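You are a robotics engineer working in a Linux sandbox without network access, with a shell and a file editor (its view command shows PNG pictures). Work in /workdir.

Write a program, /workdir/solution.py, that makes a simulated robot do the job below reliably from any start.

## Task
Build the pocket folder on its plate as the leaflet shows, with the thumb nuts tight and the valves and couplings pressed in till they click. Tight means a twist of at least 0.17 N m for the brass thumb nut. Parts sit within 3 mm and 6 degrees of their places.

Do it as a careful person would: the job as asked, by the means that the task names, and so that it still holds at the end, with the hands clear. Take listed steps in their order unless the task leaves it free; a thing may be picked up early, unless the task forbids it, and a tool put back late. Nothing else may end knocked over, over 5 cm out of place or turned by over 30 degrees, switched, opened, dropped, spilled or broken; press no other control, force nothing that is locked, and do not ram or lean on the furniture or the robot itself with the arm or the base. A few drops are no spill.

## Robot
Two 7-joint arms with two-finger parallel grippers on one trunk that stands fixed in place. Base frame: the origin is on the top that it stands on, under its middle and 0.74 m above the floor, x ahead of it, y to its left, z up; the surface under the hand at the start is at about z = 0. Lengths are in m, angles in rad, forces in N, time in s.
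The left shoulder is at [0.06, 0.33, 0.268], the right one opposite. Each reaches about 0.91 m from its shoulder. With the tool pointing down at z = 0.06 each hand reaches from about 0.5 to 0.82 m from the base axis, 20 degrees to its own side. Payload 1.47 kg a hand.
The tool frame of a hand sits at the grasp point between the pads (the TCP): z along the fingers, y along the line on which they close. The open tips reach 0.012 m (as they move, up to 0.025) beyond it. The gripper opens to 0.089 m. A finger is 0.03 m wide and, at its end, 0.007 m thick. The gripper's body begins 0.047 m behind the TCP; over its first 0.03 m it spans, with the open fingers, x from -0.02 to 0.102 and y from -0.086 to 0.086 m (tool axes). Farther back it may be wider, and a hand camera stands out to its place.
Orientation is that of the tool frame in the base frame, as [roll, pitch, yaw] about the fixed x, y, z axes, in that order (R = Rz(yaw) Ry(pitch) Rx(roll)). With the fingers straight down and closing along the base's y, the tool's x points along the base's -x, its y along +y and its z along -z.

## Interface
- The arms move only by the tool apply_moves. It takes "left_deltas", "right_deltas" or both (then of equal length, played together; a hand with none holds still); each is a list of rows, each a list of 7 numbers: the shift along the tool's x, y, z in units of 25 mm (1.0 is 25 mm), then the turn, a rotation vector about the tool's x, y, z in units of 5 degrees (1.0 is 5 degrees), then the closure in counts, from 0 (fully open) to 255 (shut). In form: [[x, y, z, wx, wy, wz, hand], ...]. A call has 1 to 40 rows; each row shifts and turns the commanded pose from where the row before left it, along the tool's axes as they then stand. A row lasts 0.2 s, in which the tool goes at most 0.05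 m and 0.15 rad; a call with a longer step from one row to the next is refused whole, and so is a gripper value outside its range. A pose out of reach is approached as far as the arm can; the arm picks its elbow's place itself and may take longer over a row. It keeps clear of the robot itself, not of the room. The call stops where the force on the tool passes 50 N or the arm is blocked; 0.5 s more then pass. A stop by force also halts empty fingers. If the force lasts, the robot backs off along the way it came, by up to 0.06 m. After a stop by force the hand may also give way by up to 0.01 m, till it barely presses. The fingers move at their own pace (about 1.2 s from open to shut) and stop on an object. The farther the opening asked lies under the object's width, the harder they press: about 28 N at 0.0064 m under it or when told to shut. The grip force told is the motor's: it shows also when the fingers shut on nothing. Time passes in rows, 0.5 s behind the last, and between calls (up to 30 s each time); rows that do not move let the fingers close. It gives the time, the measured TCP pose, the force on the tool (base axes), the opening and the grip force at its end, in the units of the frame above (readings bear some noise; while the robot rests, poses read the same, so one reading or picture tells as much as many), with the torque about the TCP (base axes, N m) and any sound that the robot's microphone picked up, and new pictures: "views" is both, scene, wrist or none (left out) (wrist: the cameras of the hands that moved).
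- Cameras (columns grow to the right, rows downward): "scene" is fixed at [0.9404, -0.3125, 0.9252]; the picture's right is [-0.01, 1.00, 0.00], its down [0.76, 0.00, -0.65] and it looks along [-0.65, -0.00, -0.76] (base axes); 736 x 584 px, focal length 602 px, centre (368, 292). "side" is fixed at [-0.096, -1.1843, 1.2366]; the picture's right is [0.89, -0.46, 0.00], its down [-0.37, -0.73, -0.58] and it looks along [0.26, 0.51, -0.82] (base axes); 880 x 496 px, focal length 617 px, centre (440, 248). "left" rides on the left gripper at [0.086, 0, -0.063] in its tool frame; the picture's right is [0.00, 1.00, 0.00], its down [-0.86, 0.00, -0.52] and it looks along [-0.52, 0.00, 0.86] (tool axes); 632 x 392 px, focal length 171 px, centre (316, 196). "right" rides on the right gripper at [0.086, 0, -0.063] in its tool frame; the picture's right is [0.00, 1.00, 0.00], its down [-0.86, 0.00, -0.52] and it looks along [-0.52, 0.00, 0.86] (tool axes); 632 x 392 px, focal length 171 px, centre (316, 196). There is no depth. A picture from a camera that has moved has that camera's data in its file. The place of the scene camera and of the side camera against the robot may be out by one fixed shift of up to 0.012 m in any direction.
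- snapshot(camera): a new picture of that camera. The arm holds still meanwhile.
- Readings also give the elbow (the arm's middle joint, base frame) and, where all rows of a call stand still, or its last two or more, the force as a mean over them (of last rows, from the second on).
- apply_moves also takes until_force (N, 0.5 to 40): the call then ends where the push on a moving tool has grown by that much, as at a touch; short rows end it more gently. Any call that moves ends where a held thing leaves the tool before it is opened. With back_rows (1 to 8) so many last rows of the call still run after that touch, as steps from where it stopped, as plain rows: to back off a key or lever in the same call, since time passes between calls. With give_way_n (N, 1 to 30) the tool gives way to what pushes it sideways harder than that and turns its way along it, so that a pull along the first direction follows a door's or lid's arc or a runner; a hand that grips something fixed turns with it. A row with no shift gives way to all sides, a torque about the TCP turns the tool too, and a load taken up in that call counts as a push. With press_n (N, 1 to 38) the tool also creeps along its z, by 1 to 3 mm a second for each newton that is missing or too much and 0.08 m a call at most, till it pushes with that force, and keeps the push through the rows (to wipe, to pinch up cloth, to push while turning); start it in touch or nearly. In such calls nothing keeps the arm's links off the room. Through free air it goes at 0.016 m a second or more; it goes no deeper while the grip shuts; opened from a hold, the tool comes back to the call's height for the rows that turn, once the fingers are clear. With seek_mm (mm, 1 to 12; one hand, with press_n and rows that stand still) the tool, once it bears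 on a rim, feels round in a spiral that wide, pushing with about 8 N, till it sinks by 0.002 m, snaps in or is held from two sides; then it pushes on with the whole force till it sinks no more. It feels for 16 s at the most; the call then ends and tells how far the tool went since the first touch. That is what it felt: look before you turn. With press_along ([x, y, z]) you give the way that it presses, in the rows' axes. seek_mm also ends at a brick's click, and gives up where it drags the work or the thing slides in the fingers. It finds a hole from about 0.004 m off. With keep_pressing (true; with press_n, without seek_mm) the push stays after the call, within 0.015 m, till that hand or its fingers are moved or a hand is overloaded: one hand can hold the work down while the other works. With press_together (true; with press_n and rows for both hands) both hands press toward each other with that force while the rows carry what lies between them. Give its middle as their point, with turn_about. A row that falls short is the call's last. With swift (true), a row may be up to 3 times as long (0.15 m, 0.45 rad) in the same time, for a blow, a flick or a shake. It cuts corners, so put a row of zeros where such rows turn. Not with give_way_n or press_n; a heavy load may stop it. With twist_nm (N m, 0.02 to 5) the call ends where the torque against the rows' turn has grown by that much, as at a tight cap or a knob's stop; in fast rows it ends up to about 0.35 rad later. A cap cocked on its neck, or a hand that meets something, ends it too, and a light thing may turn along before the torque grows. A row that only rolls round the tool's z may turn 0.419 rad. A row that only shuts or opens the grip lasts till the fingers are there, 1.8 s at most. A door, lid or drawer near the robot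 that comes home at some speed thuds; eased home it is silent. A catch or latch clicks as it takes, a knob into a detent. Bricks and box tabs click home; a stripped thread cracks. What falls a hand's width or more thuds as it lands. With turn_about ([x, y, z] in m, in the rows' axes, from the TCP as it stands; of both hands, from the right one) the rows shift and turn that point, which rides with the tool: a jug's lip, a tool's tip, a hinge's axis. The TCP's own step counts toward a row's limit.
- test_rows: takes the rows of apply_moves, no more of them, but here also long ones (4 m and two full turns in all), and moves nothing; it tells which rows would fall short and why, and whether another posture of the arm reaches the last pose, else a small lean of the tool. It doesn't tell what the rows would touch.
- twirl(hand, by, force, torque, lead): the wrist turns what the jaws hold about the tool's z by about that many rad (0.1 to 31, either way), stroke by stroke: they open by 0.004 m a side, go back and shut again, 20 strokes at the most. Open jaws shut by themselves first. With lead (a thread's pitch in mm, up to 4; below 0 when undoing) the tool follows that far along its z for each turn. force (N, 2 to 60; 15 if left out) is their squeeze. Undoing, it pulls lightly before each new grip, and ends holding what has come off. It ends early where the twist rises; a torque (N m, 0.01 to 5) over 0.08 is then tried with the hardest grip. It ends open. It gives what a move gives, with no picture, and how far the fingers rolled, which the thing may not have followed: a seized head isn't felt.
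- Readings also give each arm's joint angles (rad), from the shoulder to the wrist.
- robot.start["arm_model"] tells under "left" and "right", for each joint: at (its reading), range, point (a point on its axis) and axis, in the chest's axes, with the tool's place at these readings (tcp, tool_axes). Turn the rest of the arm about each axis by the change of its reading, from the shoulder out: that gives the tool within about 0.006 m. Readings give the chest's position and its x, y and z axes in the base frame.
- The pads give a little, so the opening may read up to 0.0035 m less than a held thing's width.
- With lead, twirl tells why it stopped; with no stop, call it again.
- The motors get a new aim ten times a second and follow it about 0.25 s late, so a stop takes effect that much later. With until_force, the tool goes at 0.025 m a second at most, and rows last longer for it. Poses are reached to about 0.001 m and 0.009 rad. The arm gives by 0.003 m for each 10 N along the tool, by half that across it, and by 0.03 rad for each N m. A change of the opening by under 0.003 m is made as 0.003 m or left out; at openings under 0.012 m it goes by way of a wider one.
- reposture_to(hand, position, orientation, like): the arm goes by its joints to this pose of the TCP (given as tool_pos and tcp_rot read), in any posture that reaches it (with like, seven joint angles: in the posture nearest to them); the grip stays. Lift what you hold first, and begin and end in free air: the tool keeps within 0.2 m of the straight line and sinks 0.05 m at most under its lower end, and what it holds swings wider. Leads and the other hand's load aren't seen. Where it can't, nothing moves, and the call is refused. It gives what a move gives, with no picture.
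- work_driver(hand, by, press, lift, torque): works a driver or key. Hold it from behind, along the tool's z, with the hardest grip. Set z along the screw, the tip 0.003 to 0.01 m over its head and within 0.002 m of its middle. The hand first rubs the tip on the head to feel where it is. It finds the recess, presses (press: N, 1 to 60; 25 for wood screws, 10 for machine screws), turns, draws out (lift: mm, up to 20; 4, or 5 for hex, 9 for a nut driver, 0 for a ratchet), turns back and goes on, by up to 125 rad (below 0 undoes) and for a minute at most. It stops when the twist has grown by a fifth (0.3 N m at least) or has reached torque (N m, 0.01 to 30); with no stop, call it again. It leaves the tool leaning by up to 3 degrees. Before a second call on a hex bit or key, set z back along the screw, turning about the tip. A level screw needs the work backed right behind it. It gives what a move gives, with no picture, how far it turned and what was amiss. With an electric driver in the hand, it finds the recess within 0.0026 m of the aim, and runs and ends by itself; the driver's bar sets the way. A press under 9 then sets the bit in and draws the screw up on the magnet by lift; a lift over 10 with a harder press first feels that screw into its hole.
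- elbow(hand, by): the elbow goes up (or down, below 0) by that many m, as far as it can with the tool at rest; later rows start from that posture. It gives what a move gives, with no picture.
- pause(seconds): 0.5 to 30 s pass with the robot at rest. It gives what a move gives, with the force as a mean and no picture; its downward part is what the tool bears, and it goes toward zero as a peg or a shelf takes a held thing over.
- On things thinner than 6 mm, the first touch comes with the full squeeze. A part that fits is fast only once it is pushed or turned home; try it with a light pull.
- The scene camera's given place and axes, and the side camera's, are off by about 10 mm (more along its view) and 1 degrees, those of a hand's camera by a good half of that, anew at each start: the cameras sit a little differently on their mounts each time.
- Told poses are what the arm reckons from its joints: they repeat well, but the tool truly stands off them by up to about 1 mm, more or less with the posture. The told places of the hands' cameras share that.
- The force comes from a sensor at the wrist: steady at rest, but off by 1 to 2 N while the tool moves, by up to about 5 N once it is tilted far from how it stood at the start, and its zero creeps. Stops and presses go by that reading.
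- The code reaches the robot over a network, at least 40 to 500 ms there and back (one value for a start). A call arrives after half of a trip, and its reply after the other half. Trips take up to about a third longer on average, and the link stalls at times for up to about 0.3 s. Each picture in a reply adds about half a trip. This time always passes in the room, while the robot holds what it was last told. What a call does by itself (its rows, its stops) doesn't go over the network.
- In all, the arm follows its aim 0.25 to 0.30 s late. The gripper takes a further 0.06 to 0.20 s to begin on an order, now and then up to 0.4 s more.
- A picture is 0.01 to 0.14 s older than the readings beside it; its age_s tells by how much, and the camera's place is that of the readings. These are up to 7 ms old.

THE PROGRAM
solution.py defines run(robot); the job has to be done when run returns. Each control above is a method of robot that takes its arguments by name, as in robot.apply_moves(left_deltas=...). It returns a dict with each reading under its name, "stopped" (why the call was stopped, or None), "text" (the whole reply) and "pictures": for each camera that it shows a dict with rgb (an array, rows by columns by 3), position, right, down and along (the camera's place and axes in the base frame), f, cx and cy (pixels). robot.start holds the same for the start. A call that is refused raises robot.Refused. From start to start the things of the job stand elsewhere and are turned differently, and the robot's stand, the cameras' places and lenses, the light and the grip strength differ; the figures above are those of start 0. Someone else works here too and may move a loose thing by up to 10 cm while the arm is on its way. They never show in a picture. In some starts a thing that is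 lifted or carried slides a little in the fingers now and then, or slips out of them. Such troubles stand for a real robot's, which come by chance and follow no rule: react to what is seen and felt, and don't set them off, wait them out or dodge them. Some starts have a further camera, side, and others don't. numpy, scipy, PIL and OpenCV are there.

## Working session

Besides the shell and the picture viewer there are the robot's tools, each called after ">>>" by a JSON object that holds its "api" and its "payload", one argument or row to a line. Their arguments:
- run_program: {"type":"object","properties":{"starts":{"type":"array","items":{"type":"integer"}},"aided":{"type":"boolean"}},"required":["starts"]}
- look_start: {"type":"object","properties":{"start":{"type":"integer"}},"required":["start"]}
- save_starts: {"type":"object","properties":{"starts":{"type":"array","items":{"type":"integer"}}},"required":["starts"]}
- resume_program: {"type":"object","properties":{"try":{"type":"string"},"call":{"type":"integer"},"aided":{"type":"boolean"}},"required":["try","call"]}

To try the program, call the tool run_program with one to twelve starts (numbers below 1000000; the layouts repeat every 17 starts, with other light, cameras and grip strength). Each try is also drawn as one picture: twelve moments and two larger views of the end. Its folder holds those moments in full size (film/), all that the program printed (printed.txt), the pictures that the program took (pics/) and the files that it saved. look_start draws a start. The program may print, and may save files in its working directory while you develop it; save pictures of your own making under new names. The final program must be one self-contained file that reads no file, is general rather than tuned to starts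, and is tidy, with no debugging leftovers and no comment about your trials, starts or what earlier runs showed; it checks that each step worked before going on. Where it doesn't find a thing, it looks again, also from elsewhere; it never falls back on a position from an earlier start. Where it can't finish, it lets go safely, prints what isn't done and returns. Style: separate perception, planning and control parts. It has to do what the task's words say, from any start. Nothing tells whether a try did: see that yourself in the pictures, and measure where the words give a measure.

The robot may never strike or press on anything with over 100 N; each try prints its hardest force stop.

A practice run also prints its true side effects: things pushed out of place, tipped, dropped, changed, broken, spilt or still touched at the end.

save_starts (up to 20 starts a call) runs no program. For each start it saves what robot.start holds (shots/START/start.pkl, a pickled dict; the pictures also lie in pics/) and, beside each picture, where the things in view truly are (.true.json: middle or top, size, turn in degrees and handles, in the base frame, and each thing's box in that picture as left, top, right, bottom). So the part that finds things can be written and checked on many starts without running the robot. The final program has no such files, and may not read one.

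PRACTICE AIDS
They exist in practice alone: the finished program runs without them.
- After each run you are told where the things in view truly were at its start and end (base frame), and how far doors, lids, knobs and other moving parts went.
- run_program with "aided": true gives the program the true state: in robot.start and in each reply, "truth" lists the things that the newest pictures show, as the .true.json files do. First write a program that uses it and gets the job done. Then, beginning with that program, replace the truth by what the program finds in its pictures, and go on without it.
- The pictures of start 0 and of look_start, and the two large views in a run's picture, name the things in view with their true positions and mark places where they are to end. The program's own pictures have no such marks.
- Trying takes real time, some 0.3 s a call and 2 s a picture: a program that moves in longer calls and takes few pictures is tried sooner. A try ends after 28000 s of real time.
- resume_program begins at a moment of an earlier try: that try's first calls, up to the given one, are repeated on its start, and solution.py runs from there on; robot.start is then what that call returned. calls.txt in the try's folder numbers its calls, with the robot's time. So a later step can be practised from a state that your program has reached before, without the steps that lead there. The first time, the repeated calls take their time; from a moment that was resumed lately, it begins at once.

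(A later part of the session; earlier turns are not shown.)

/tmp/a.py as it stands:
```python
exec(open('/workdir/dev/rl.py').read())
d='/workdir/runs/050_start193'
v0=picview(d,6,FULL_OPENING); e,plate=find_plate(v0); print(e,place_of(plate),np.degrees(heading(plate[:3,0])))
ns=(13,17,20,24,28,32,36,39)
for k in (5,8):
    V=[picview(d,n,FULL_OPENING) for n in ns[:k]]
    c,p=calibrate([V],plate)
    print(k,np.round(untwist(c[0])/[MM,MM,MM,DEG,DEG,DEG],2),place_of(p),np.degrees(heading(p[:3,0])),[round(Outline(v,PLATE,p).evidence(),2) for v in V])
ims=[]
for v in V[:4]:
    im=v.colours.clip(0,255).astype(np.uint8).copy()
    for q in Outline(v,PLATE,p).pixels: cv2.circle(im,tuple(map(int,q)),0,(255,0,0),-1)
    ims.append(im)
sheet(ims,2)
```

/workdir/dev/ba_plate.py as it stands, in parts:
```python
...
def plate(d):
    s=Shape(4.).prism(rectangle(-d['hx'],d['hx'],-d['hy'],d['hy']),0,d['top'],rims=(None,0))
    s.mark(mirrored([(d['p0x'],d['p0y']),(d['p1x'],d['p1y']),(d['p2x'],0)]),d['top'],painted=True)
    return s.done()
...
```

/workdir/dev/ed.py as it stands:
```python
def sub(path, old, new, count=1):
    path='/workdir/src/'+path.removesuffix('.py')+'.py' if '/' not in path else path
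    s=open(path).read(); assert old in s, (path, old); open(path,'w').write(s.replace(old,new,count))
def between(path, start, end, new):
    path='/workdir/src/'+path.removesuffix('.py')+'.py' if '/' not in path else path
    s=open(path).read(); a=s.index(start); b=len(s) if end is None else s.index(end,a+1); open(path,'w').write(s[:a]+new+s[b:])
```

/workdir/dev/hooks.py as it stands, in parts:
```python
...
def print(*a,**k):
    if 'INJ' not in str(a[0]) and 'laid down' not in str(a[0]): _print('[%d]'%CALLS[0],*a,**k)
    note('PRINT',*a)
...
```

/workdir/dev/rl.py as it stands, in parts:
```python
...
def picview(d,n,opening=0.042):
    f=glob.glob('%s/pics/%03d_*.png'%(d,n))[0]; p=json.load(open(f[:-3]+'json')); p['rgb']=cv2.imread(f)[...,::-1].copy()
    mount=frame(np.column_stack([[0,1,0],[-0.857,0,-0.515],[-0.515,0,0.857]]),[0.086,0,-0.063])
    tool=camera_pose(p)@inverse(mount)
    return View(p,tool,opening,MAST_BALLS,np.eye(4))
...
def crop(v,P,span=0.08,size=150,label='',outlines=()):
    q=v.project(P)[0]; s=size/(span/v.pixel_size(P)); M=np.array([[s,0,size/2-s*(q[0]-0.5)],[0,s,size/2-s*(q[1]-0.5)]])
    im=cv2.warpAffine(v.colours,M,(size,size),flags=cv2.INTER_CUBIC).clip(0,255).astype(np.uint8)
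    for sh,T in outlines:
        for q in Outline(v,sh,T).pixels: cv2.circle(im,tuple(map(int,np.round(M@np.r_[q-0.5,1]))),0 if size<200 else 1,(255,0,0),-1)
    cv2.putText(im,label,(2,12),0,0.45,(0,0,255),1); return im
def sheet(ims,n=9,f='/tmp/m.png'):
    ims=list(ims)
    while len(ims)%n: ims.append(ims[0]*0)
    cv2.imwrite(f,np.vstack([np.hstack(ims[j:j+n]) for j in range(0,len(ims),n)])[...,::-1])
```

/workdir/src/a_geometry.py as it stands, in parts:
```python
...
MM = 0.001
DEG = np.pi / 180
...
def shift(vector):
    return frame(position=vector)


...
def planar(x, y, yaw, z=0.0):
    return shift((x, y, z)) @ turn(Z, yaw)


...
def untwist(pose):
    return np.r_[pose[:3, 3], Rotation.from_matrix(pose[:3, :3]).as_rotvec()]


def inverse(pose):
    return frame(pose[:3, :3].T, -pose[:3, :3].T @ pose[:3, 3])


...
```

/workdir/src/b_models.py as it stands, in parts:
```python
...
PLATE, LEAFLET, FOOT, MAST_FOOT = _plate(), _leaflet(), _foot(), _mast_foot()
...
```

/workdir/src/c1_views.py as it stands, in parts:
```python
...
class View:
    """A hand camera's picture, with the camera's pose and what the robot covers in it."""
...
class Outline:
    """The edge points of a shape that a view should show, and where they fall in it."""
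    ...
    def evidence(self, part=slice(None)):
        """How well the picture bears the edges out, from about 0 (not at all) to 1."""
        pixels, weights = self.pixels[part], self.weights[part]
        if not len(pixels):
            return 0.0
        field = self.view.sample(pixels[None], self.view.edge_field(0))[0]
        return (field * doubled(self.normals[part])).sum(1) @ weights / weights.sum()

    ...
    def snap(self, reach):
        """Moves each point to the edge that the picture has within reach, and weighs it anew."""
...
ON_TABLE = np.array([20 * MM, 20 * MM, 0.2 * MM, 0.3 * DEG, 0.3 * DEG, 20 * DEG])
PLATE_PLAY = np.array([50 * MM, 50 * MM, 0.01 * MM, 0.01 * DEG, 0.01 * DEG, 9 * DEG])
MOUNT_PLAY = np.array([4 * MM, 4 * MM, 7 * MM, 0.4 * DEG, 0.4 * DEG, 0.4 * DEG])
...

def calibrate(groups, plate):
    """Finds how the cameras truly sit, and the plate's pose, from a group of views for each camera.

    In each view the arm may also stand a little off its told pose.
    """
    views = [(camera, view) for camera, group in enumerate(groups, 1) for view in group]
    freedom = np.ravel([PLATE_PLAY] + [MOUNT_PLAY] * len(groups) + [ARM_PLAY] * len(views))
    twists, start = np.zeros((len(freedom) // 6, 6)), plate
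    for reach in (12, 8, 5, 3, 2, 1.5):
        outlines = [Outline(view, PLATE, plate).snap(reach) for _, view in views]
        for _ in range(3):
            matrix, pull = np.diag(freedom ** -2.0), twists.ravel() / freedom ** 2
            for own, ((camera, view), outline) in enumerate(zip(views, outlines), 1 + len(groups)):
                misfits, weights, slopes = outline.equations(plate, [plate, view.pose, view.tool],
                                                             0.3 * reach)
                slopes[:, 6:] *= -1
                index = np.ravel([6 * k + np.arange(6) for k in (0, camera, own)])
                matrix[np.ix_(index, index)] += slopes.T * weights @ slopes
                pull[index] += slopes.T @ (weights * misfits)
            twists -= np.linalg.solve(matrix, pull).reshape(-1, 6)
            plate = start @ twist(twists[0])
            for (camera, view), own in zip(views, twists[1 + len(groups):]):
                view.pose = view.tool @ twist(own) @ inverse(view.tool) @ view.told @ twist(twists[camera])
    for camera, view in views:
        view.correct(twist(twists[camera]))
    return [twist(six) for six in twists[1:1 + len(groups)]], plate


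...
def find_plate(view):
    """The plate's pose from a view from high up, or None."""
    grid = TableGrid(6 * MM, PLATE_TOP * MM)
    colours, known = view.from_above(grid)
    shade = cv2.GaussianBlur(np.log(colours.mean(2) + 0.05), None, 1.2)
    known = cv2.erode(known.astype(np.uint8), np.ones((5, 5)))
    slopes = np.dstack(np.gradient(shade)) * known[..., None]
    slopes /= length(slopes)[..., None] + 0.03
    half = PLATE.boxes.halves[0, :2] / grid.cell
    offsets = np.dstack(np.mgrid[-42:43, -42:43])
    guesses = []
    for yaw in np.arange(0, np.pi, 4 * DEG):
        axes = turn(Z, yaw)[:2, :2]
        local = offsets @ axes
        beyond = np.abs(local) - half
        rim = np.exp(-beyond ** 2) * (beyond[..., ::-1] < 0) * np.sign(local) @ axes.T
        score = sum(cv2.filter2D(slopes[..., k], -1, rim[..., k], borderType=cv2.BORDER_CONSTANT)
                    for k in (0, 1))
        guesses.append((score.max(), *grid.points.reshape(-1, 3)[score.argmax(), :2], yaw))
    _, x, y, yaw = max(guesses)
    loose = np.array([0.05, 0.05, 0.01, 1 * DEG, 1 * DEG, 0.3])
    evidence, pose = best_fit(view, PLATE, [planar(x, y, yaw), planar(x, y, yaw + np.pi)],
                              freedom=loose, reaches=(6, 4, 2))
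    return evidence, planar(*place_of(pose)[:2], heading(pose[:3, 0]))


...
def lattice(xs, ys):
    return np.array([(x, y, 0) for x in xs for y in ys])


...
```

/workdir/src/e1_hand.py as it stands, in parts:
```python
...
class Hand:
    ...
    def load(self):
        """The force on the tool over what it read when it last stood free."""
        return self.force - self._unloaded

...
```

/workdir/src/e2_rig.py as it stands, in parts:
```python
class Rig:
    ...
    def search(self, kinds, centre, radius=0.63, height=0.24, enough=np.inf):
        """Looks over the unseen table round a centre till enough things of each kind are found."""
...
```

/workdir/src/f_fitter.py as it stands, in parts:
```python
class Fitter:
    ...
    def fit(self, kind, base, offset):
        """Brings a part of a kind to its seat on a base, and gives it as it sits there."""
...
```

View /tmp/m.png

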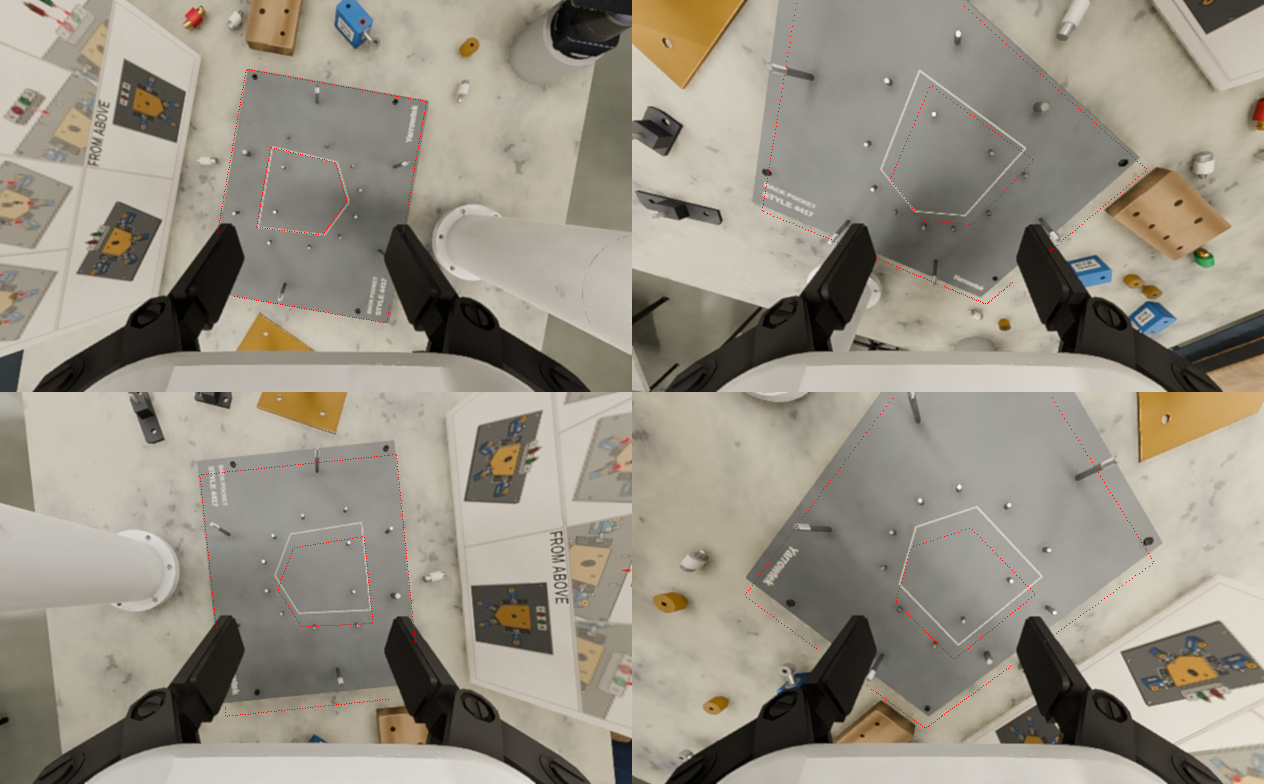

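```bash
cd /workdir; cat > /tmp/e.py <<'E'
exec(open('/workdir/dev/ed.py').read())
sub('c1_views','''    for reach in (12, 8, 5, 3, 2, 1.5):
        outlines = [Outline(view, PLATE, plate).snap(reach) for _, view in views]
        for _ in range(3):
''','''    for reach in (np.inf, 8, 5, 3, 2, 1.5):
        outlines = [Outline(view, PLATE, plate).snap(reach) if reach < np.inf
                    else Outline(view, PLATE, plate_as_shown(view, plate)).snap(2) for _, view in views]
        for _ in range(3):
''')
sub('c1_views','''                                                             0.3 * reach)
''','''                                                             min(0.3 * reach, 15))
''')
sub('c1_views','''def calibrate(groups, plate):
''','''def plate_as_shown(view, plate):
    """The pose, near the given one, in which a view by an uncalibrated camera shows the plate."""
    steps = np.arange(-60, 61, 4) * MM
    shifts = lattice(steps, steps)
    rough = shift(shifts[search(view, PLATE, [plate], shifts, 2).argmax()]) @ plate
    return fit([view], PLATE, rough, UNCALIBRATED, reaches=(8, 5, 3))


def calibrate(groups, plate):
''')
sub('c1_views','''    loose = np.array([0.05, 0.05, 0.01, 1 * DEG, 1 * DEG, 0.3])
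''','')
sub('c1_views','freedom=loose, reaches=(6, 4, 2))','freedom=UNCALIBRATED, reaches=(6, 4, 2))')
sub('c1_views','''PLATE_PLAY = ''','''UNCALIBRATED = np.array([50 * MM, 50 * MM, 10 * MM, 1 * DEG, 1 * DEG, 17 * DEG])
PLATE_PLAY = ''')
E
python /tmp/e.py; OMP_NUM_THREADS=1 python /tmp/a.py
cat > dev/t80.py <<'E'
exec(open('/workdir/dev/rl.py').read())
half=int(sys.argv[1]); rnd=np.random.default_rng(half)
U=np.array([MM,MM,MM,DEG,DEG,DEG]); worst=[]
for d in sorted(glob.glob('/workdir/runs/04[3-9]_start*'))[half::2]:
    if not os.path.exists(d+'/log.pkl'): continue
    L=pickle.load(open(d+'/log.pkl','rb')); R=[r for r in L['views'] if '_calibrate' in r['tag']]
    sides=list(dict.fromkeys(r['side'] for r in R))
    if len(sides)<2: continue
    P=L['end']['plate']
    def V(side):
        return [View({**r['picture'],'rgb':cv2.imdecode(r['picture']['rgb'],1)},r['tool'],r['opening'],r['balls'],np.eye(4)) for r in R if r['side']==side]
    a,b=V(sides[0]),V(sides[1]); ang=rnd.uniform(0,7)
    start=P@planar(0.028*np.cos(ang),0.028*np.sin(ang),rnd.choice([-2,2])*DEG)
    c,p=calibrate([a],start); e1=min(Outline(v,PLATE,p).evidence() for v in a)
    c,p=calibrate([a,b],p); e2=min(Outline(v,PLATE,p).evidence() for v in a+b)
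    worst.append((d[-12:],e1,e2,np.abs(untwist(inverse(P)@p)/U)[[0,1,5]],max(np.abs(untwist(inverse(L['end']['corr'][s])@k)/U)[:3].max() for s,k in zip(sides,c)),np.abs([untwist(k)/U for k in c]).max(0)))
print(len(worst),'least evidence',min(w[1] for w in worst),min(w[2] for w in worst),'plate diff',np.max([w[3] for w in worst if w[0]>'046'],0),'mount diff',max(w[4] for w in worst if w[0]>'046'),'largest mount',np.max([w[5] for w in worst],0))
E
(OMP_NUM_THREADS=1 python dev/t80.py 0 & OMP_NUM_THREADS=1 python dev/t80.py 1; wait)
```

```text
0.8298191264715002 [0.3342 0.2875 0.    ] -0.08333684344972189
5 [ 1.53 11.37  5.13 -0.24  0.   -0.27] [0.3251 0.2998 0.    ] 0.09045811660482751 [np.float64(0.86), np.float64(0.9), np.float64(0.88), np.float64(0.93), np.float64(0.91)]
8 [ 1.61 11.22  5.2  -0.29 -0.   -0.38] [0.3251 0.2997 0.    ] 0.20076520212302226 [np.float64(0.86), np.float64(0.91), np.float64(0.88), np.float64(0.93), np.float64(0.9), np.float64(0.89), np.float64(0.9), np.float64(0.88)]
33 least evidence 0.7844775555606658 0.786098566960523 plate diff [0.0866 0.0487 0.0102] mount diff 0.36731968034593027 largest mount [ 9.5569  8.3353 18.2202  0.9151  1.1546  0.7241]
33 least evidence 0.7755506110018322 0.7670801292152141 plate diff [0.016  0.042  0.0098] mount diff 0.028815340040649028 largest mount [ 7.7652 10.1458 18.1945  0.7486  0.9294  0.8135]
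```

```bash
cd /workdir; grep -vE "^[0-9]+ [0-9.]+ s [a-z_]+$" runs/050_start197/calls.txt | head -5 | cut -c1-200; tail -45 runs/050_start197/calls.txt | awk '{printf "%s:%s:%s ", $1,$2,substr($4,1,3)}'; ls runs/050_start197/pics | tail -12
```

```text
1166:2392.3:rep 1167:2393.8:app 1168:2394.1:sna 1169:2395.9:app 1170:2397.3:app 1171:2399.2:app 1172:2400.6:app 1173:2402.0:app 1174:2403.5:app 1175:2404.9:app 1176:2406.4:app 1177:2407.8:app 1178:2409.2:app 1179:2410.8:app 1180:2412.2:app 1181:2413.7:app 1182:2415.0:app 1183:2416.5:app 1184:2417.7:app 1185:2419.3:app 1186:2420.8:app 1187:2422.4:app 1188:2424.3:rep 1189:2425.8:app 1190:2428.5:app 1191:2430.1:app 1192:2431.5:app 1193:2432.9:app 1194:2434.3:app 1195:2435.8:app 1196:2437.2:app 1197:2438.6:app 1198:2440.0:app 1199:2441.4:app 1200:2442.7:app 1201:2444.2:app 1202:2445.6:app 1203:2447.0:app 1204:2448.4:app 1205:2449.8:app 1206:2450.9:app 1207:2452.2:app 1208:2453.9:app 1209:2456.6:rep 1210:2459.0:rep 938_left.json
938_left.png
943_left.json
943_left.png
949_right.json
949_right.png
956_left.json
956_left.png
964_left.json
964_left.png
997_right.json
997_right.png
```

```bash
cd /workdir; ls runs/050_start197/pics | sort -n | grep png | tail -8 | tr '\n' ' '; ls runs/050_start197/film; tail -130 runs/050_start197/calls.txt | head -86 | awk '{printf "%s:%.0f:%s ", $1,$2,substr($4,1,1)}'; cat > /tmp/a.py <<'E'
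exec(open('/workdir/dev/rl.py').read())
d='/workdir/runs/050_start197'
ns=sorted(int(os.path.basename(f).split('_')[0]) for f in glob.glob(d+'/pics/*.png'))[-1:]
ims=[crop(picview(d,n,0.016),np.array([0.399,0.08,0.06]),0.16,400,str(n)) for n in ns]
fs=sorted(glob.glob(d+'/film/*'))
for f in fs[-3:]: print(f,cv2.imread(f).shape)
sheet(ims,1)
E
OMP_NUM_THREADS=1 python /tmp/a.py
```

```text
1210_left.png 1219_left.png 1224_left.png 1228_left.png 1231_left.png 1234_left.png 1238_left.png 1246_left.png 00_0s.png
01_54s.png
02_147s.png
03_233s.png
04_367s.png
05_560s.png
06_901s.png
07_1111s.png
08_1367s.png
09_1682s.png
10_2076s.png
11_2459s.png
1081:2237:a 1082:2238:a 1083:2240:a 1084:2241:a 1085:2243:a 1086:2244:a 1087:2246:a 1088:2247:a 1089:2249:a 1090:2250:a 1091:2251:a 1092:2253:a 1093:2254:a 1094:2256:a 1095:2257:a 1096:2258:a 1097:2260:a 1098:2261:a 1099:2263:a 1100:2264:a 1101:2266:a 1102:2267:a 1103:2269:a 1104:2270:r 1105:2272:r 1106:2274:a 1107:2276:a 1108:2279:a 1109:2280:a 1110:2281:a 1111:2283:a 1112:2284:a 1113:2286:a 1114:2287:a 1115:2288:a 1116:2290:a 1117:2292:a 1118:2293:a 1119:2294:a 1120:2296:a 1121:2297:a 1122:2299:a 1123:2300:a 1124:2302:a 1125:2310:r 1126:2313:r 1127:2315:a 1128:2318:r 1129:2322:r 1130:2323:r 1131:2325:a 1132:2325:s 1133:2328:a 1134:2331:a 1135:2333:a 1136:2334:a 1137:2336:a 1138:2339:r 1139:2342:r 1140:2343:a 1141:2344:s 1142:2345:a 1143:2348:a 1144:2350:a 1145:2351:a 1146:2351:s 1147:2354:a 1148:2355:r 1149:2357:a 1150:2357:s 1151:2361:r 1152:2363:a 1153:2363:s 1154:2366:r 1155:2367:a 1156:2367:s 1157:2370:a 1158:2376:r 1159:2378:a 1160:2378:s 1161:2380:a 1162:2384:a 1163:2386:a 1164:2388:a 1165:2390:a 1166:2392:r /workdir/runs/050_start197/film/09_1682s.png (400, 640, 3)
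/workdir/runs/050_start197/film/10_2076s.png (400, 640, 3)
/workdir/runs/050_start197/film/11_2459s.png (400, 640, 3)
```

View /workdir/runs/050_start197/film.png

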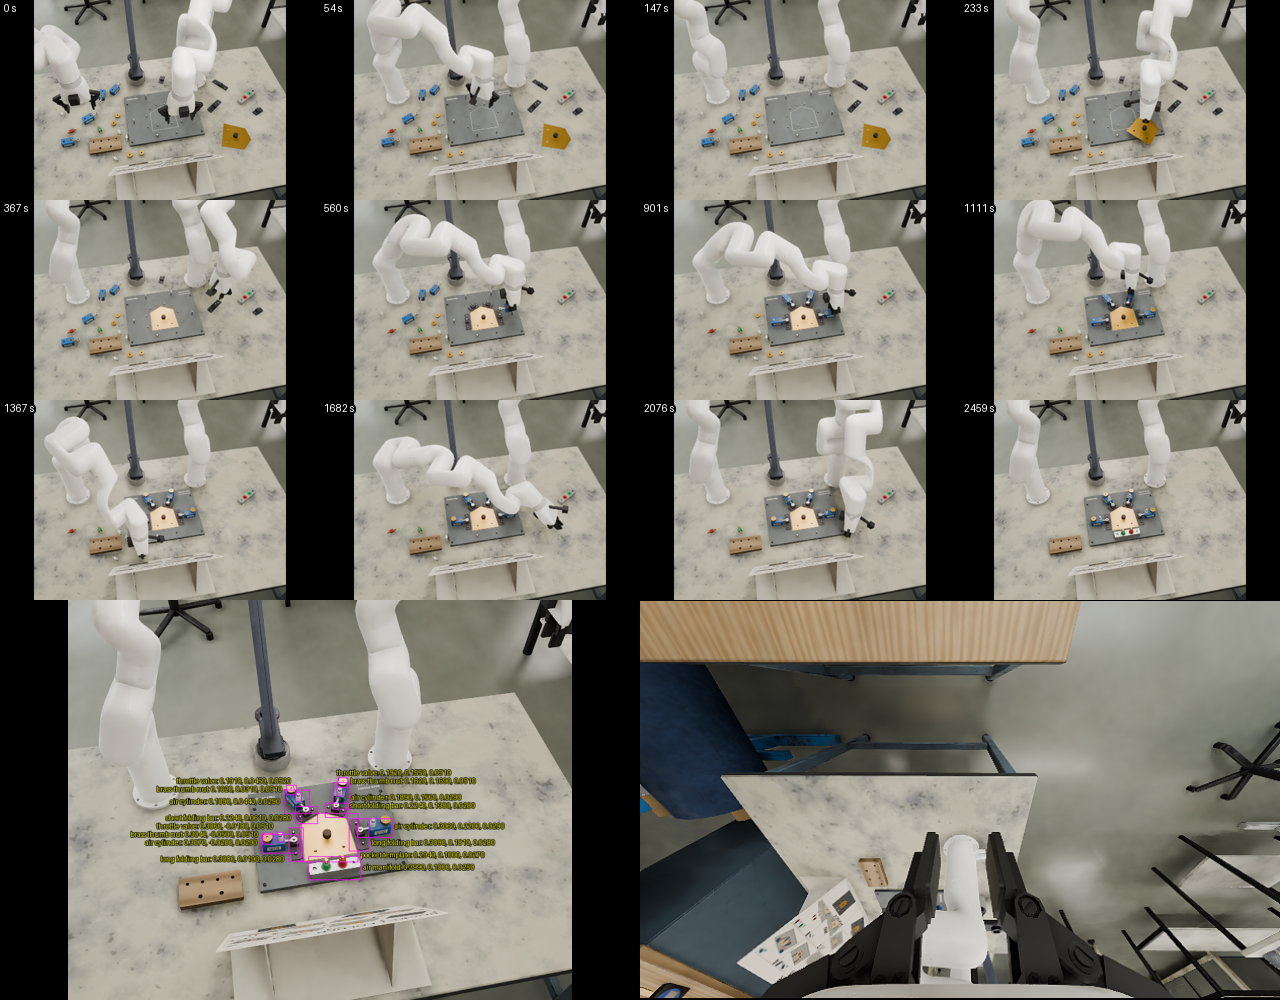

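```bash
cd /workdir; python - <<'E'
import cv2,numpy as np
ims=[cv2.resize(cv2.imread('runs/050_start197/pics/%d_left.png'%n)[170:320,241:391],None,fx=2,fy=2,interpolation=cv2.INTER_CUBIC) for n in (1219,1224,1238,1246)]
cv2.imwrite('/tmp/m.png',np.hstack(ims))
E
tail -14 runs/050_start197/calls.txt | awk '{printf "%s:%s:%s ", $1,$2,substr($4,1,3)}'
cat > solution.py <<'E'
def run(robot):
    s=robot.start
    print([l for l in s['text'].split('\n') if not l.startswith(('right_','chest'))])
    r=robot.snapshot(camera='left')
E
```

```text
1197:2438.6:app 1198:2440.0:app 1199:2441.4:app 1200:2442.7:app 1201:2444.2:app 1202:2445.6:app 1203:2447.0:app 1204:2448.4:app 1205:2449.8:app 1206:2450.9:app 1207:2452.2:app 1208:2453.9:app 1209:2456.6:rep 1210:2459.0:rep 
```

View /tmp/m.png

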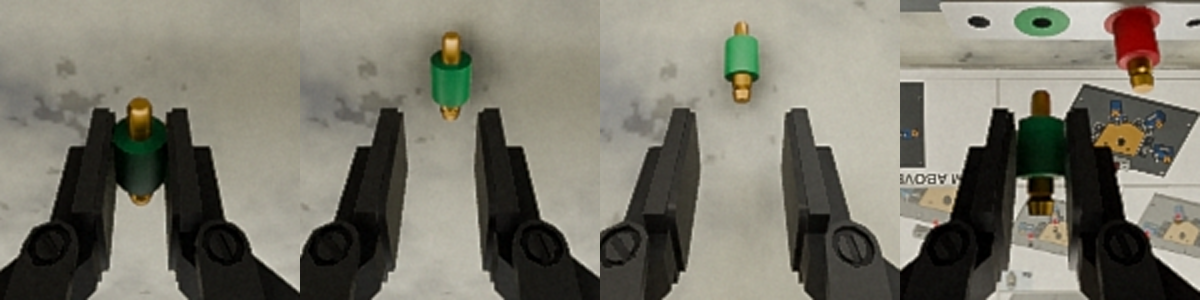

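>>> {"api": "resume_program", "payload": {
  "try": "runs/050_start197",
  "call": 1205
}}

```text
start 197: the program ran to its end; ended at 2447 s after 1 calls; force stops 2, the hardest at 55 N; side effects: none; picture: runs/051_start197/film.png
truly, at the start (base frame, m): pocket template middle [0.466, 0.436, 0.013], turned 157.0 degrees; long folding bar middle [0.263, 0.385, 0.014], turned -53.0 degrees; air cylinder middle [0.354, -0.361, 0.015], turned -177.0 degrees; short folding bar middle [0.339, 0.599, 0.014], turned 114.0 degrees; air cylinder middle [0.054, -0.12, 0.015], turned -132.0 degrees; short folding bar middle [0.027, 0.142, 0.014], turned -23.0 degrees; air cylinder middle [0.105, -0.202, 0.015], turned 76.0 degrees; long folding bar middle [0.125, 0.462, 0.014], turned -143.0 degrees; air cylinder middle [0.228, -0.264, 0.015], turned -153.0 degrees; air manifold middle [0.24, 0.573, 0.011], turned 121.0 degrees; brass thumb nut middle [0.47, -0.036, 0.007], turned -164.0 degrees; throttle valve middle [0.474, -0.16, 0.007], turned 40.0 degrees; brass thumb nut middle [0.238, -0.129, 0.007], turned 3.0 degrees; throttle valve middle [0.375, -0.096, 0.007], turned -178.0 degrees; brass thumb nut middle [0.471, -0.091, 0.007], turned 174.0 degrees; throttle valve middle [0.175, -0.41, 0.007], turned -66.0 degrees
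truly, at the end (base frame, m): pocket template middle [0.294, 0.1, 0.027], turned -90.0 degrees; long folding bar middle [0.309, 0.181, 0.028], turned 2.0 degrees; air cylinder middle [0.307, 0.219, 0.029], turned 4.0 degrees; short folding bar middle [0.224, 0.061, 0.028], turned 117.0 degrees; air cylinder middle [0.189, 0.156, 0.029], turned 63.0 degrees; short folding bar middle [0.224, 0.138, 0.028], turned 63.0 degrees; air cylinder middle [0.306, -0.019, 0.029], turned 178.0 degrees; long folding bar middle [0.308, 0.02, 0.028], turned 177.0 degrees; air cylinder middle [0.189, 0.044, 0.029], turned 116.0 degrees; air manifold middle [0.399, 0.1, 0.025], turned -90.0 degrees; brass thumb nut middle [0.304, -0.05, 0.051], turned -162.0 degrees; throttle valve middle [0.191, 0.045, 0.052], turned -13.0 degrees; brass thumb nut middle [0.162, 0.169, 0.051], turned -53.0 degrees; throttle valve middle [0.329, 0.45, 0.007], turned 123.0 degrees; brass thumb nut middle [0.162, 0.031, 0.051], turned -162.0 degrees; brass thumb nut middle [0.304, 0.25, 0.051], turned 149.0 degrees
['clock: 2446.9', 'left_tool_pos: [0.3923, 0.0862, 0.0668]', 'left_tcp_rot: [3.138, -0.017, 3.142]', 'left_contact_force: [-0.2, -0.7, -0.6]', 'left_mean force: [-0.17, -0.77, -0.51]', 'left_torque: [0.08, -0.02, 0.0]', 'left_grip_width: 0.0032', 'left_gripper_force: 0.1', 'left_joint angles: [-0.501, 0.251, 1.114, 2.424, -0.361, 0.656, -2.246]', 'left_elbow: [0.1661, 0.3339, 0.5459]', "left joints allow a turn about the tool's z of: [1.222, -5.411]", 'stops so far: 2, the hardest at 55 N']
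```

```bash
cd /workdir; cat runs/04[0-9]_start*/log.txt | grep -oE "heard: .*" | sed -E 's/[0-9.]+/N/g' | cut -c1-90 | sort | uniq -c | sort -rn | head; cat runs/04[0-9]_start*/log.txt | grep "heard: snap" | awk '{print $5}' | sort | uniq -c; grep -l "force on the tool passed\|over 50\|passed" runs/04*/log.txt | head; grep -h "stopped" runs/04[3-9]*/log.txt | grep -oE "stopped.*" | sed -E 's/[0-9.]+/N/g' | cut -c1-80 | sort | uniq -c
```

```text
    402 heard: snap
     44 heard: thud
     13 heard: thud stopped (left hand): the held thing left the tool; the commanded pose is now t
      6 heard: thud stopped (right hand): the held thing left the tool; the commanded pose is now 
      5 heard: snap stopped in row N (left hand): the force on the tool passed its limit at N N (t
      4 heard: snap stopped in row N (right hand): the force on the tool passed its limit at N N (
      2 heard: thud stopped in row N (left hand): the held thing left the tool; the commanded pose
      2 heard: thud q [N, -N, -N, N, N, N, N]
      1 heard: thud, thud q [-N, -N, -N, N, N, N, -N]
      1 heard: thud, thud
    240 push<_plug_in<_install
    171 push<_press_home<_plug_in
runs/040_start105/log.txt
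runs/040_start109/log.txt
runs/041_start104/log.txt
runs/042_start125/log.txt
runs/042_start126/log.txt
runs/044_start127/log.txt
runs/044_start130/log.txt
runs/044_start132/log.txt
runs/045_start141/log.txt
runs/046_start150/log.txt
     26 stopped (left hand): the held thing left the tool; the commanded pose is now the
      5 stopped (right hand): the held thing left the tool; the commanded pose is now th
     77 stopped in row N (left hand): it sank and bears again, or is held from two sides
   1089 stopped in row N (left hand): the force on the tool changed by as much as was as
      4 stopped in row N (left hand): the force on the tool passed its limit at N N (the
     21 stopped in row N (left hand): the held thing left the tool; the commanded pose i
    186 stopped in row N (left hand): the torque grew by the amount asked; the commanded
     53 stopped in row N (right hand): it sank and bears again, or is held from two side
    386 stopped in row N (right hand): the force on the tool changed by as much as was a
      2 stopped in row N (right hand): the force on the tool passed its limit at N N (th
     21 stopped in row N (right hand): the held thing left the tool; the commanded pose 
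    191 stopped in row N (right hand): the torque grew by the amount asked; the commande
      1 stopped on its way
```

```bash
cd /workdir; for f in runs/046_start150 runs/045_start141 runs/044_start130; do grep -B3 -A2 "passed its limit" $f/log.txt | head -6 | sed -E 's/ +/ /g; s/<_plug_in//; s/ T \[[^]]*\]//' | cut -c1-260; echo; done; grep -h "passed its limit" runs/04*/log.txt | grep -oE "F \[[^]]*\]|heard: [a-z]*|limit at [0-9.]+" | paste -sd' ' | cut -c1-900; python - <<'E'
import glob,re,numpy as np
out=[]
for f in sorted(glob.glob('/workdir/runs/04[0-9]_start*/log.txt')):
    Ls=[l for l in open(f) if re.match(r'\d+ \d+s',l)]
    for i,l in enumerate(Ls):
        if 'heard: snap' in l and '_press_home' in l:
            g=lambda l:(float(re.search(r'\[([^]]*)\] F',l).group(1).split()[2]),eval(re.search(r'F (\[[^]]*\])',l).group(1))[2],float(re.search(r' w ([0-9.]+)',l).group(1)))
            a,b=g(Ls[i-1]),g(l); n=sum('push<_press' in x for x in Ls[i-20:i+1]); out.append((a[1],b[1],a[0]-b[0],b[0],b[2]*1000,n))
o=np.array(out)
for name,m in (('valve',o[:,3]>82.5),('coup',o[:,3]<=82.5)):
    print(name,m.sum()); print(np.round(np.percentile(o[m],[0,10,50,90,100],axis=0),1).T)
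E
```

```text
756 1521s l apply push<_press_home [355.8 316.9 88.5] F [-0.6, 1.4, 19.9] w 0.0109
757 1522s l apply push<_press_home [357. 317.3 88.3] F [-1.2, 1.8, 22.3] w 0.0109
758 1524s l apply push<_press_home [357. 317. 88.2] F [-1.1, 1.7, 23.9] w 0.0109
759 1525s l apply push<_press_home [355.3 316.8 84.5] F [-0.7, 0.6, -0.4] w 0.0109 heard: snap stopped in row 3 (left hand): the force on the tool passed its limit at 50 N (the readings are from after the stop); the commanded pose is now the measured one
 # push True height -1.0
760 1526s l apply set_opening<_press_home [355.3 316.8 84.5] F [-0.5, 0.1, -0.6] w 0.0318

466 947s r apply reach<_take<fit [ 354.3 -150.1 123.4] F [0.4, 0.1, -0.4] w 0.0352
467 950s r apply reach<_take<fit [ 354.7 -150.8 78. ] F [0.3, 0.0, -0.4] w 0.0352
468 952s r apply set_opening<shut_on<squeeze [ 354.6 -150.6 78.2] F [0.2, 0.0, -0.1] w 0.0232
469 953s r apply reach<_take<fit [ 354.9 -153. 89.4] F [2.1, -0.8, 3.1] w 0.0076 stopped in row 3 (right hand): the force on the tool passed its limit at 50 N (the readings are from after the stop); the commanded pose is now the measured one
PRINT thumb nut: the thumb nut slipped out of the fingers
470 955s r apply lift<clear_hands<fit [ 353.1 -152.7 108.5] F [0.8, 0.1, -0.5] w 0.0164

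1282 2546s l apply push<_press_home [448.7 219.7 84.8] F [-0.6, 2.0, 19.2] w 0.0101
1283 2548s l apply push<_press_home [449. 219.7 84.7] F [-2.9, 2.3, 22.3] w 0.0101
1284 2549s l apply push<_press_home [449.7 219.4 84.5] F [-3.4, 3.2, 25.8] w 0.0101
1285 2550s l apply push<_press_home [449. 219.4 80.8] F [-2.5, 2.3, 0.7] w 0.0101 heard: snap stopped in row 3 (left hand): the force on the tool passed its limit at 50 N (the readings are from after the stop); the commanded pose is now the measured one
 # push True height -0.9
1286 2551s l apply set_opening<_press_home [449.1 219.3 80.7] F [-1.5, 1.6, -0.7] w 0.0319

F [0.3, 0.6, 0.3] heard: snap limit at 50 F [0.5, -0.2, 1.3] heard: snap limit at 50 F [-0.6, -0.2, 0.4] heard: snap limit at 50 F [-1.4, -0.3, 5.3] limit at 64 F [0.4, -0.2, 0.8] limit at 50 F [0.1, -0.3, 0.7] heard: snap limit at 50 F [-2.6, -0.4, 0.4] heard: snap limit at 50 F [-2.5, 2.3, 0.7] heard: snap limit at 50 F [-1.1, -0.2, 1.0] heard: snap limit at 50 F [2.1, -0.8, 3.1] limit at 50 F [-0.7, 0.6, -0.4] heard: snap limit at 50 F [-0.3, -0.7, 0.8] heard: snap limit at 50
valve 100
[[-0.3 14.3 22.2 25.4 34.8]
 [-0.4 13.8 17.  21.  30. ]
 [ 0.1  1.2  3.4  3.8  4.3]
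 [83.2 84.1 84.8 87.7 90.3]
 [ 9.5 10.1 10.8 10.9 10.9]
 [ 1.   6.9 11.  15.1 18. ]]
coup 71
[[14.5 21.7 26.4 28.7 30.1]
 [ 0.4 15.7 19.8 22.8 25. ]
 [ 1.   3.3  3.7  4.   6.2]
 [80.4 80.6 81.  81.7 82.2]
 [ 9.9  9.9 10.  10.1 10.1]
 [ 8.  10.  11.  17.  20. ]]
```

```bash
cd /workdir && grep -n "heard\|click" src/*.py | head -50
```

```text
src/e1_hand.py:185:        """Pushes straight down, up to a force and not below a height; tells whether it clicked.
src/e1_hand.py:189:        line, aim, clicked = self.pose, self.aim, False
src/e1_hand.py:190:        while not clicked and self.load[2] < force and self.pose[2, 3] > lowest:
src/e1_hand.py:196:            clicked = "heard: snap" in reply["text"] or "heard: click" in reply["text"]
src/e1_hand.py:198:                return clicked
src/e1_hand.py:201:        return clicked
src/f_fitter.py:230:            clicked = hand.push(self.HELD_PUSH, hand.pose_for(raised(plug.pose, -MM))[2, 3])
src/f_fitter.py:232:            clicked = False
src/f_fitter.py:233:        if hand.held and not clicked and length(place_of(hand.pose - start)[:2]) > 2.2 * MM:
src/f_fitter.py:239:        for _ in range(0 if clicked else 5):
src/f_fitter.py:248:        if not clicked:
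src/f_fitter.py:249:            raise Hopeless(f"a {plug.kind.name} stands in its hole but doesn't click")
src/f_fitter.py:279:            clicked = hand.push(self.FULL_PUSH, home[2, 3] - 1.5 * MM)
src/f_fitter.py:281:            if is_down and not clicked:
src/f_fitter.py:282:                self.doubts.append(f"a {kind.name} is fully in, but no click was heard")
src/f_fitter.py:283:            return clicked or is_down
```

```bash
cd /workdir && cat src/e1_hand.py
```

```text
# =============================================================================
# Control
# =============================================================================

class Setback(Exception):
    """A step didn't work; the message tells how."""


class Barred(Setback):
    """The arm can't get to a pose."""


class Misjudged(Setback):
    """A close view has shown that a part lies otherwise than the move was planned for."""


class Lost(Setback):
    """A part is not where it should be and may lie anyhow; the guess tells where it was left."""

    def __init__(self, message, guess=None):
        super().__init__(message)
        self.guess = guess


class Hopeless(Exception):
    """A step can't be done."""


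class Hand:
    """One arm with its gripper and camera.  Both hands share the newest readings."""

    ROW_SHIFT, ROW_TURN = 0.025, 5 * DEG
    GIVE = 0.3 * MM
    SQUEEZE = 7 * MM
    TOUCH = 5

    def __init__(self, robot, side, readings):
        self.robot, self.side, self.readings = robot, side, readings
        self.arm = Linkage(side, robot.start)
        self.mount = inverse(self.pose) @ camera_pose(robot.start["pictures"][side])
        self.correction = np.eye(4)
        self.aim, self.asked = self.pose, self.opening
        self.held, self.held_width = None, 0.0
        self.trail, self._unloaded = [], np.zeros(3)

    def _read(self, name):
        return np.array(self.readings[f"{self.side}_{name}"])

    @property
    def pose(self):
        return frame(Rotation.from_euler("xyz", self._read("tcp_rot")).as_matrix(),
                     self._read("tool_pos"))

    @property
    def joints(self):
        return self._read("joint angles") * self.arm.signs

    @property
    def opening(self):
        return float(self._read("grip_width"))

    @property
    def force(self):
        return self._read("contact_force")

    @property
    def torque(self):
        return self._read("torque")

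    @property
    def load(self):
        """The force on the tool over what it read when it last stood free."""
        return self.force - self._unloaded

    @property
    def load_pose(self):
        return self.pose @ self.held.pose

    def pose_for(self, load_pose):
        return load_pose @ inverse(self.held.pose)

    def _note(self, reply, goal=None, slack=1.5 * MM):
        """Keeps the readings, and the commanded pose as far as it is known."""
        self.readings.update(reply)
        off = np.full(6, np.inf) if goal is None else untwist(inverse(goal) @ self.pose)
        slack += 1.5 * self.GIVE * max(length(self.force) - 2, 0)
        reached = length(off[:3]) < slack and length(off[3:]) < 10 * slack
        self.aim = goal if reached and not reply["stopped"] else self.pose
        self.held_width = min(self.held_width, self.opening + MM)
        if self.held and (self.opening < max(self.asked, 0) + 2 * MM
                          or "left the tool" in (reply["stopped"] or "")):
            name, self.held = self.held.kind.name, None
            raise Lost(f"the {name} slipped out of the fingers")
        return reply

    def _rows(self, goal, step, roll=0.1):
        away = place_of(goal) - place_of(self.aim)
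        turning = untwist(inverse(self.aim) @ goal)[3:]
        count = int(np.clip(np.ceil(max(length(away) / step, length(turning) / roll)), 1, 37))
        rows, pose = [], self.aim
        for _ in range(count):
            six = np.r_[away @ pose[:3, :3], turning] / count
            rows.append(np.r_[six[:3] / self.ROW_SHIFT, six[3:] / self.ROW_TURN])
            pose = pose @ twist(six)
        return rows

    def _play(self, rows, goal, **options):
        closure = np.clip(255 * (1 - self.asked / FULL_OPENING), 0, 255)
        rows = [np.r_[row, closure].tolist() for row in rows]
        try:
            return self._note(self.robot.apply_moves(**{f"{self.side}_deltas": rows}, **options), goal)
        except self.robot.Refused as refusal:
            raise Setback(f"a move was refused: {refusal}") from refusal

    def move(self, goal, step=0.025, **options):
        """Goes straight to a pose and comes to rest there."""
        return self._play(self._rows(goal, step) + [np.zeros(6)] * 2, goal, **options)

    def reach(self, goal, step=0.025, **options):
        """Like move, through free air: not to get there is a setback."""
        for _ in range(3):
            if self.move(goal, step, **options)["stopped"]:
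                raise Setback(f"the {self.side} hand met something on its way")
            if self.aim is goal:
                self._unloaded = self.force
                return
        raise Barred(f"the {self.side} hand fell short of its goal")

    def touch(self, goal):
        """Goes slowly toward a pose till something is met; tells whether something was."""
        start, way = self.aim, unit(place_of(goal) - place_of(self.aim))
        stopped = self.move(goal, 2.5 * MM, until_force=self.TOUCH)["stopped"] or ""
        if "row's line" in stopped:
            self.aim = shift(way * (way @ (place_of(self.pose) - place_of(start)))) @ start
        return bool(stopped)

    def set_opening(self, opening):
        if abs(opening - self.asked) > MM:
            self.asked = opening
            self._play([np.zeros(6)], self.aim)

    def shut_on(self, width):
        """Shuts the fingers as on a thing of that width, and tells where they have stopped."""
        self.set_opening(width - self.SQUEEZE)
        if self.opening > width + 2 * MM:
            self._play([np.zeros(6)] * 4, self.aim)
        return self.opening

    def squeeze(self, width):
        if not -4 * MM < self.shut_on(width) - width < 2 * MM:
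            raise Setback(f"the fingers shut to {self.opening / MM:.1f} mm, not {width / MM:.1f} mm")

    def grasp(self, kind, grip, planned):
        """Takes hold of a thing with a grip that was planned for the given pose of the tool."""
        self.squeeze(grip.width)
        along_pads = untwist(inverse(self.pose) @ planned) * (1, 0, 1, 0, 1, 0)
        self.hold(kind, twist(along_pads) @ inverse(grip.tool))

    def hold(self, kind, pose):
        """Notes what is between the shut fingers, and its pose in the tool's frame."""
        self.held, self.held_width = Thing(kind, pose), self.opening

    def let_go(self, opening):
        self.held = None
        self.set_opening(opening)

    def go_by_joints(self, joints):
        goal = self.arm.tool(joints)[0]
        angles = Rotation.from_matrix(goal[:3, :3]).as_euler("xyz")
        reply = self.robot.reposture_to(hand=self.side, position=place_of(goal).tolist(),
                                        orientation=angles.tolist(), like=(joints * self.arm.signs).tolist())
        self.trail[:0] = [joints, self.joints]
        return self._note(reply, goal, slack=8 * MM)

    def feel_round(self, radius):
        """Feels for a pin under the held thing with a light pressure, then takes that off again."""
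        self._play([np.zeros(6)] * 5, None, press_n=9, press_along=(-self.pose[2, :3]).tolist(),
                   seek_mm=radius / MM)
        self.aim = raised(self.pose, -self.GIVE * max(self.load[2], 0))
        self.move(self.pose)

    def push(self, force, lowest):
        """Pushes straight down, up to a force and not below a height; tells whether it clicked.

        The arm gives way sideways under the load, so each step also steers it back.
        """
        line, aim, clicked = self.pose, self.aim, False
        while not clicked and self.load[2] < force and self.pose[2, 3] > lowest:
            line = shift(self.GIVE / 3 * self.load * (1, 1, 0)) @ line
            back = (place_of(line) - place_of(self.pose)) * (1, 1, 0)
            upright = line[:3, :3] @ self.pose[:3, :3].T
            self.aim, aim = aim, frame(upright @ aim[:3, :3], place_of(aim) + back - 1.5 * MM * Z)
            reply = self.move(aim)
            clicked = "heard: snap" in reply["text"] or "heard: click" in reply["text"]
            if reply["stopped"]:
                return clicked
        self.aim = aim
        self.move(self.pose)
        return clicked

    def roll(self, goal, **options):
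        """Turns about the fingers' direction to a pose; tells whether the call ran to its end."""
        rise = self._rows(raised(self.aim, goal[2, 3] - self.aim[2, 3]), 0.025)
        angle = untwist(inverse(self.aim) @ goal)[5]
        count = int(np.ceil(abs(angle) / 0.3 + 1e-6))
        rows = [np.r_[0, 0, 0, 0, 0, angle / count / self.ROW_TURN]] * count
        return not self._play(rise + rows + [np.zeros(6)], goal, **options)["stopped"]

    def picture(self):
        reply = self.robot.snapshot(camera=self.side)
        return reply["pictures"][self.side]
```

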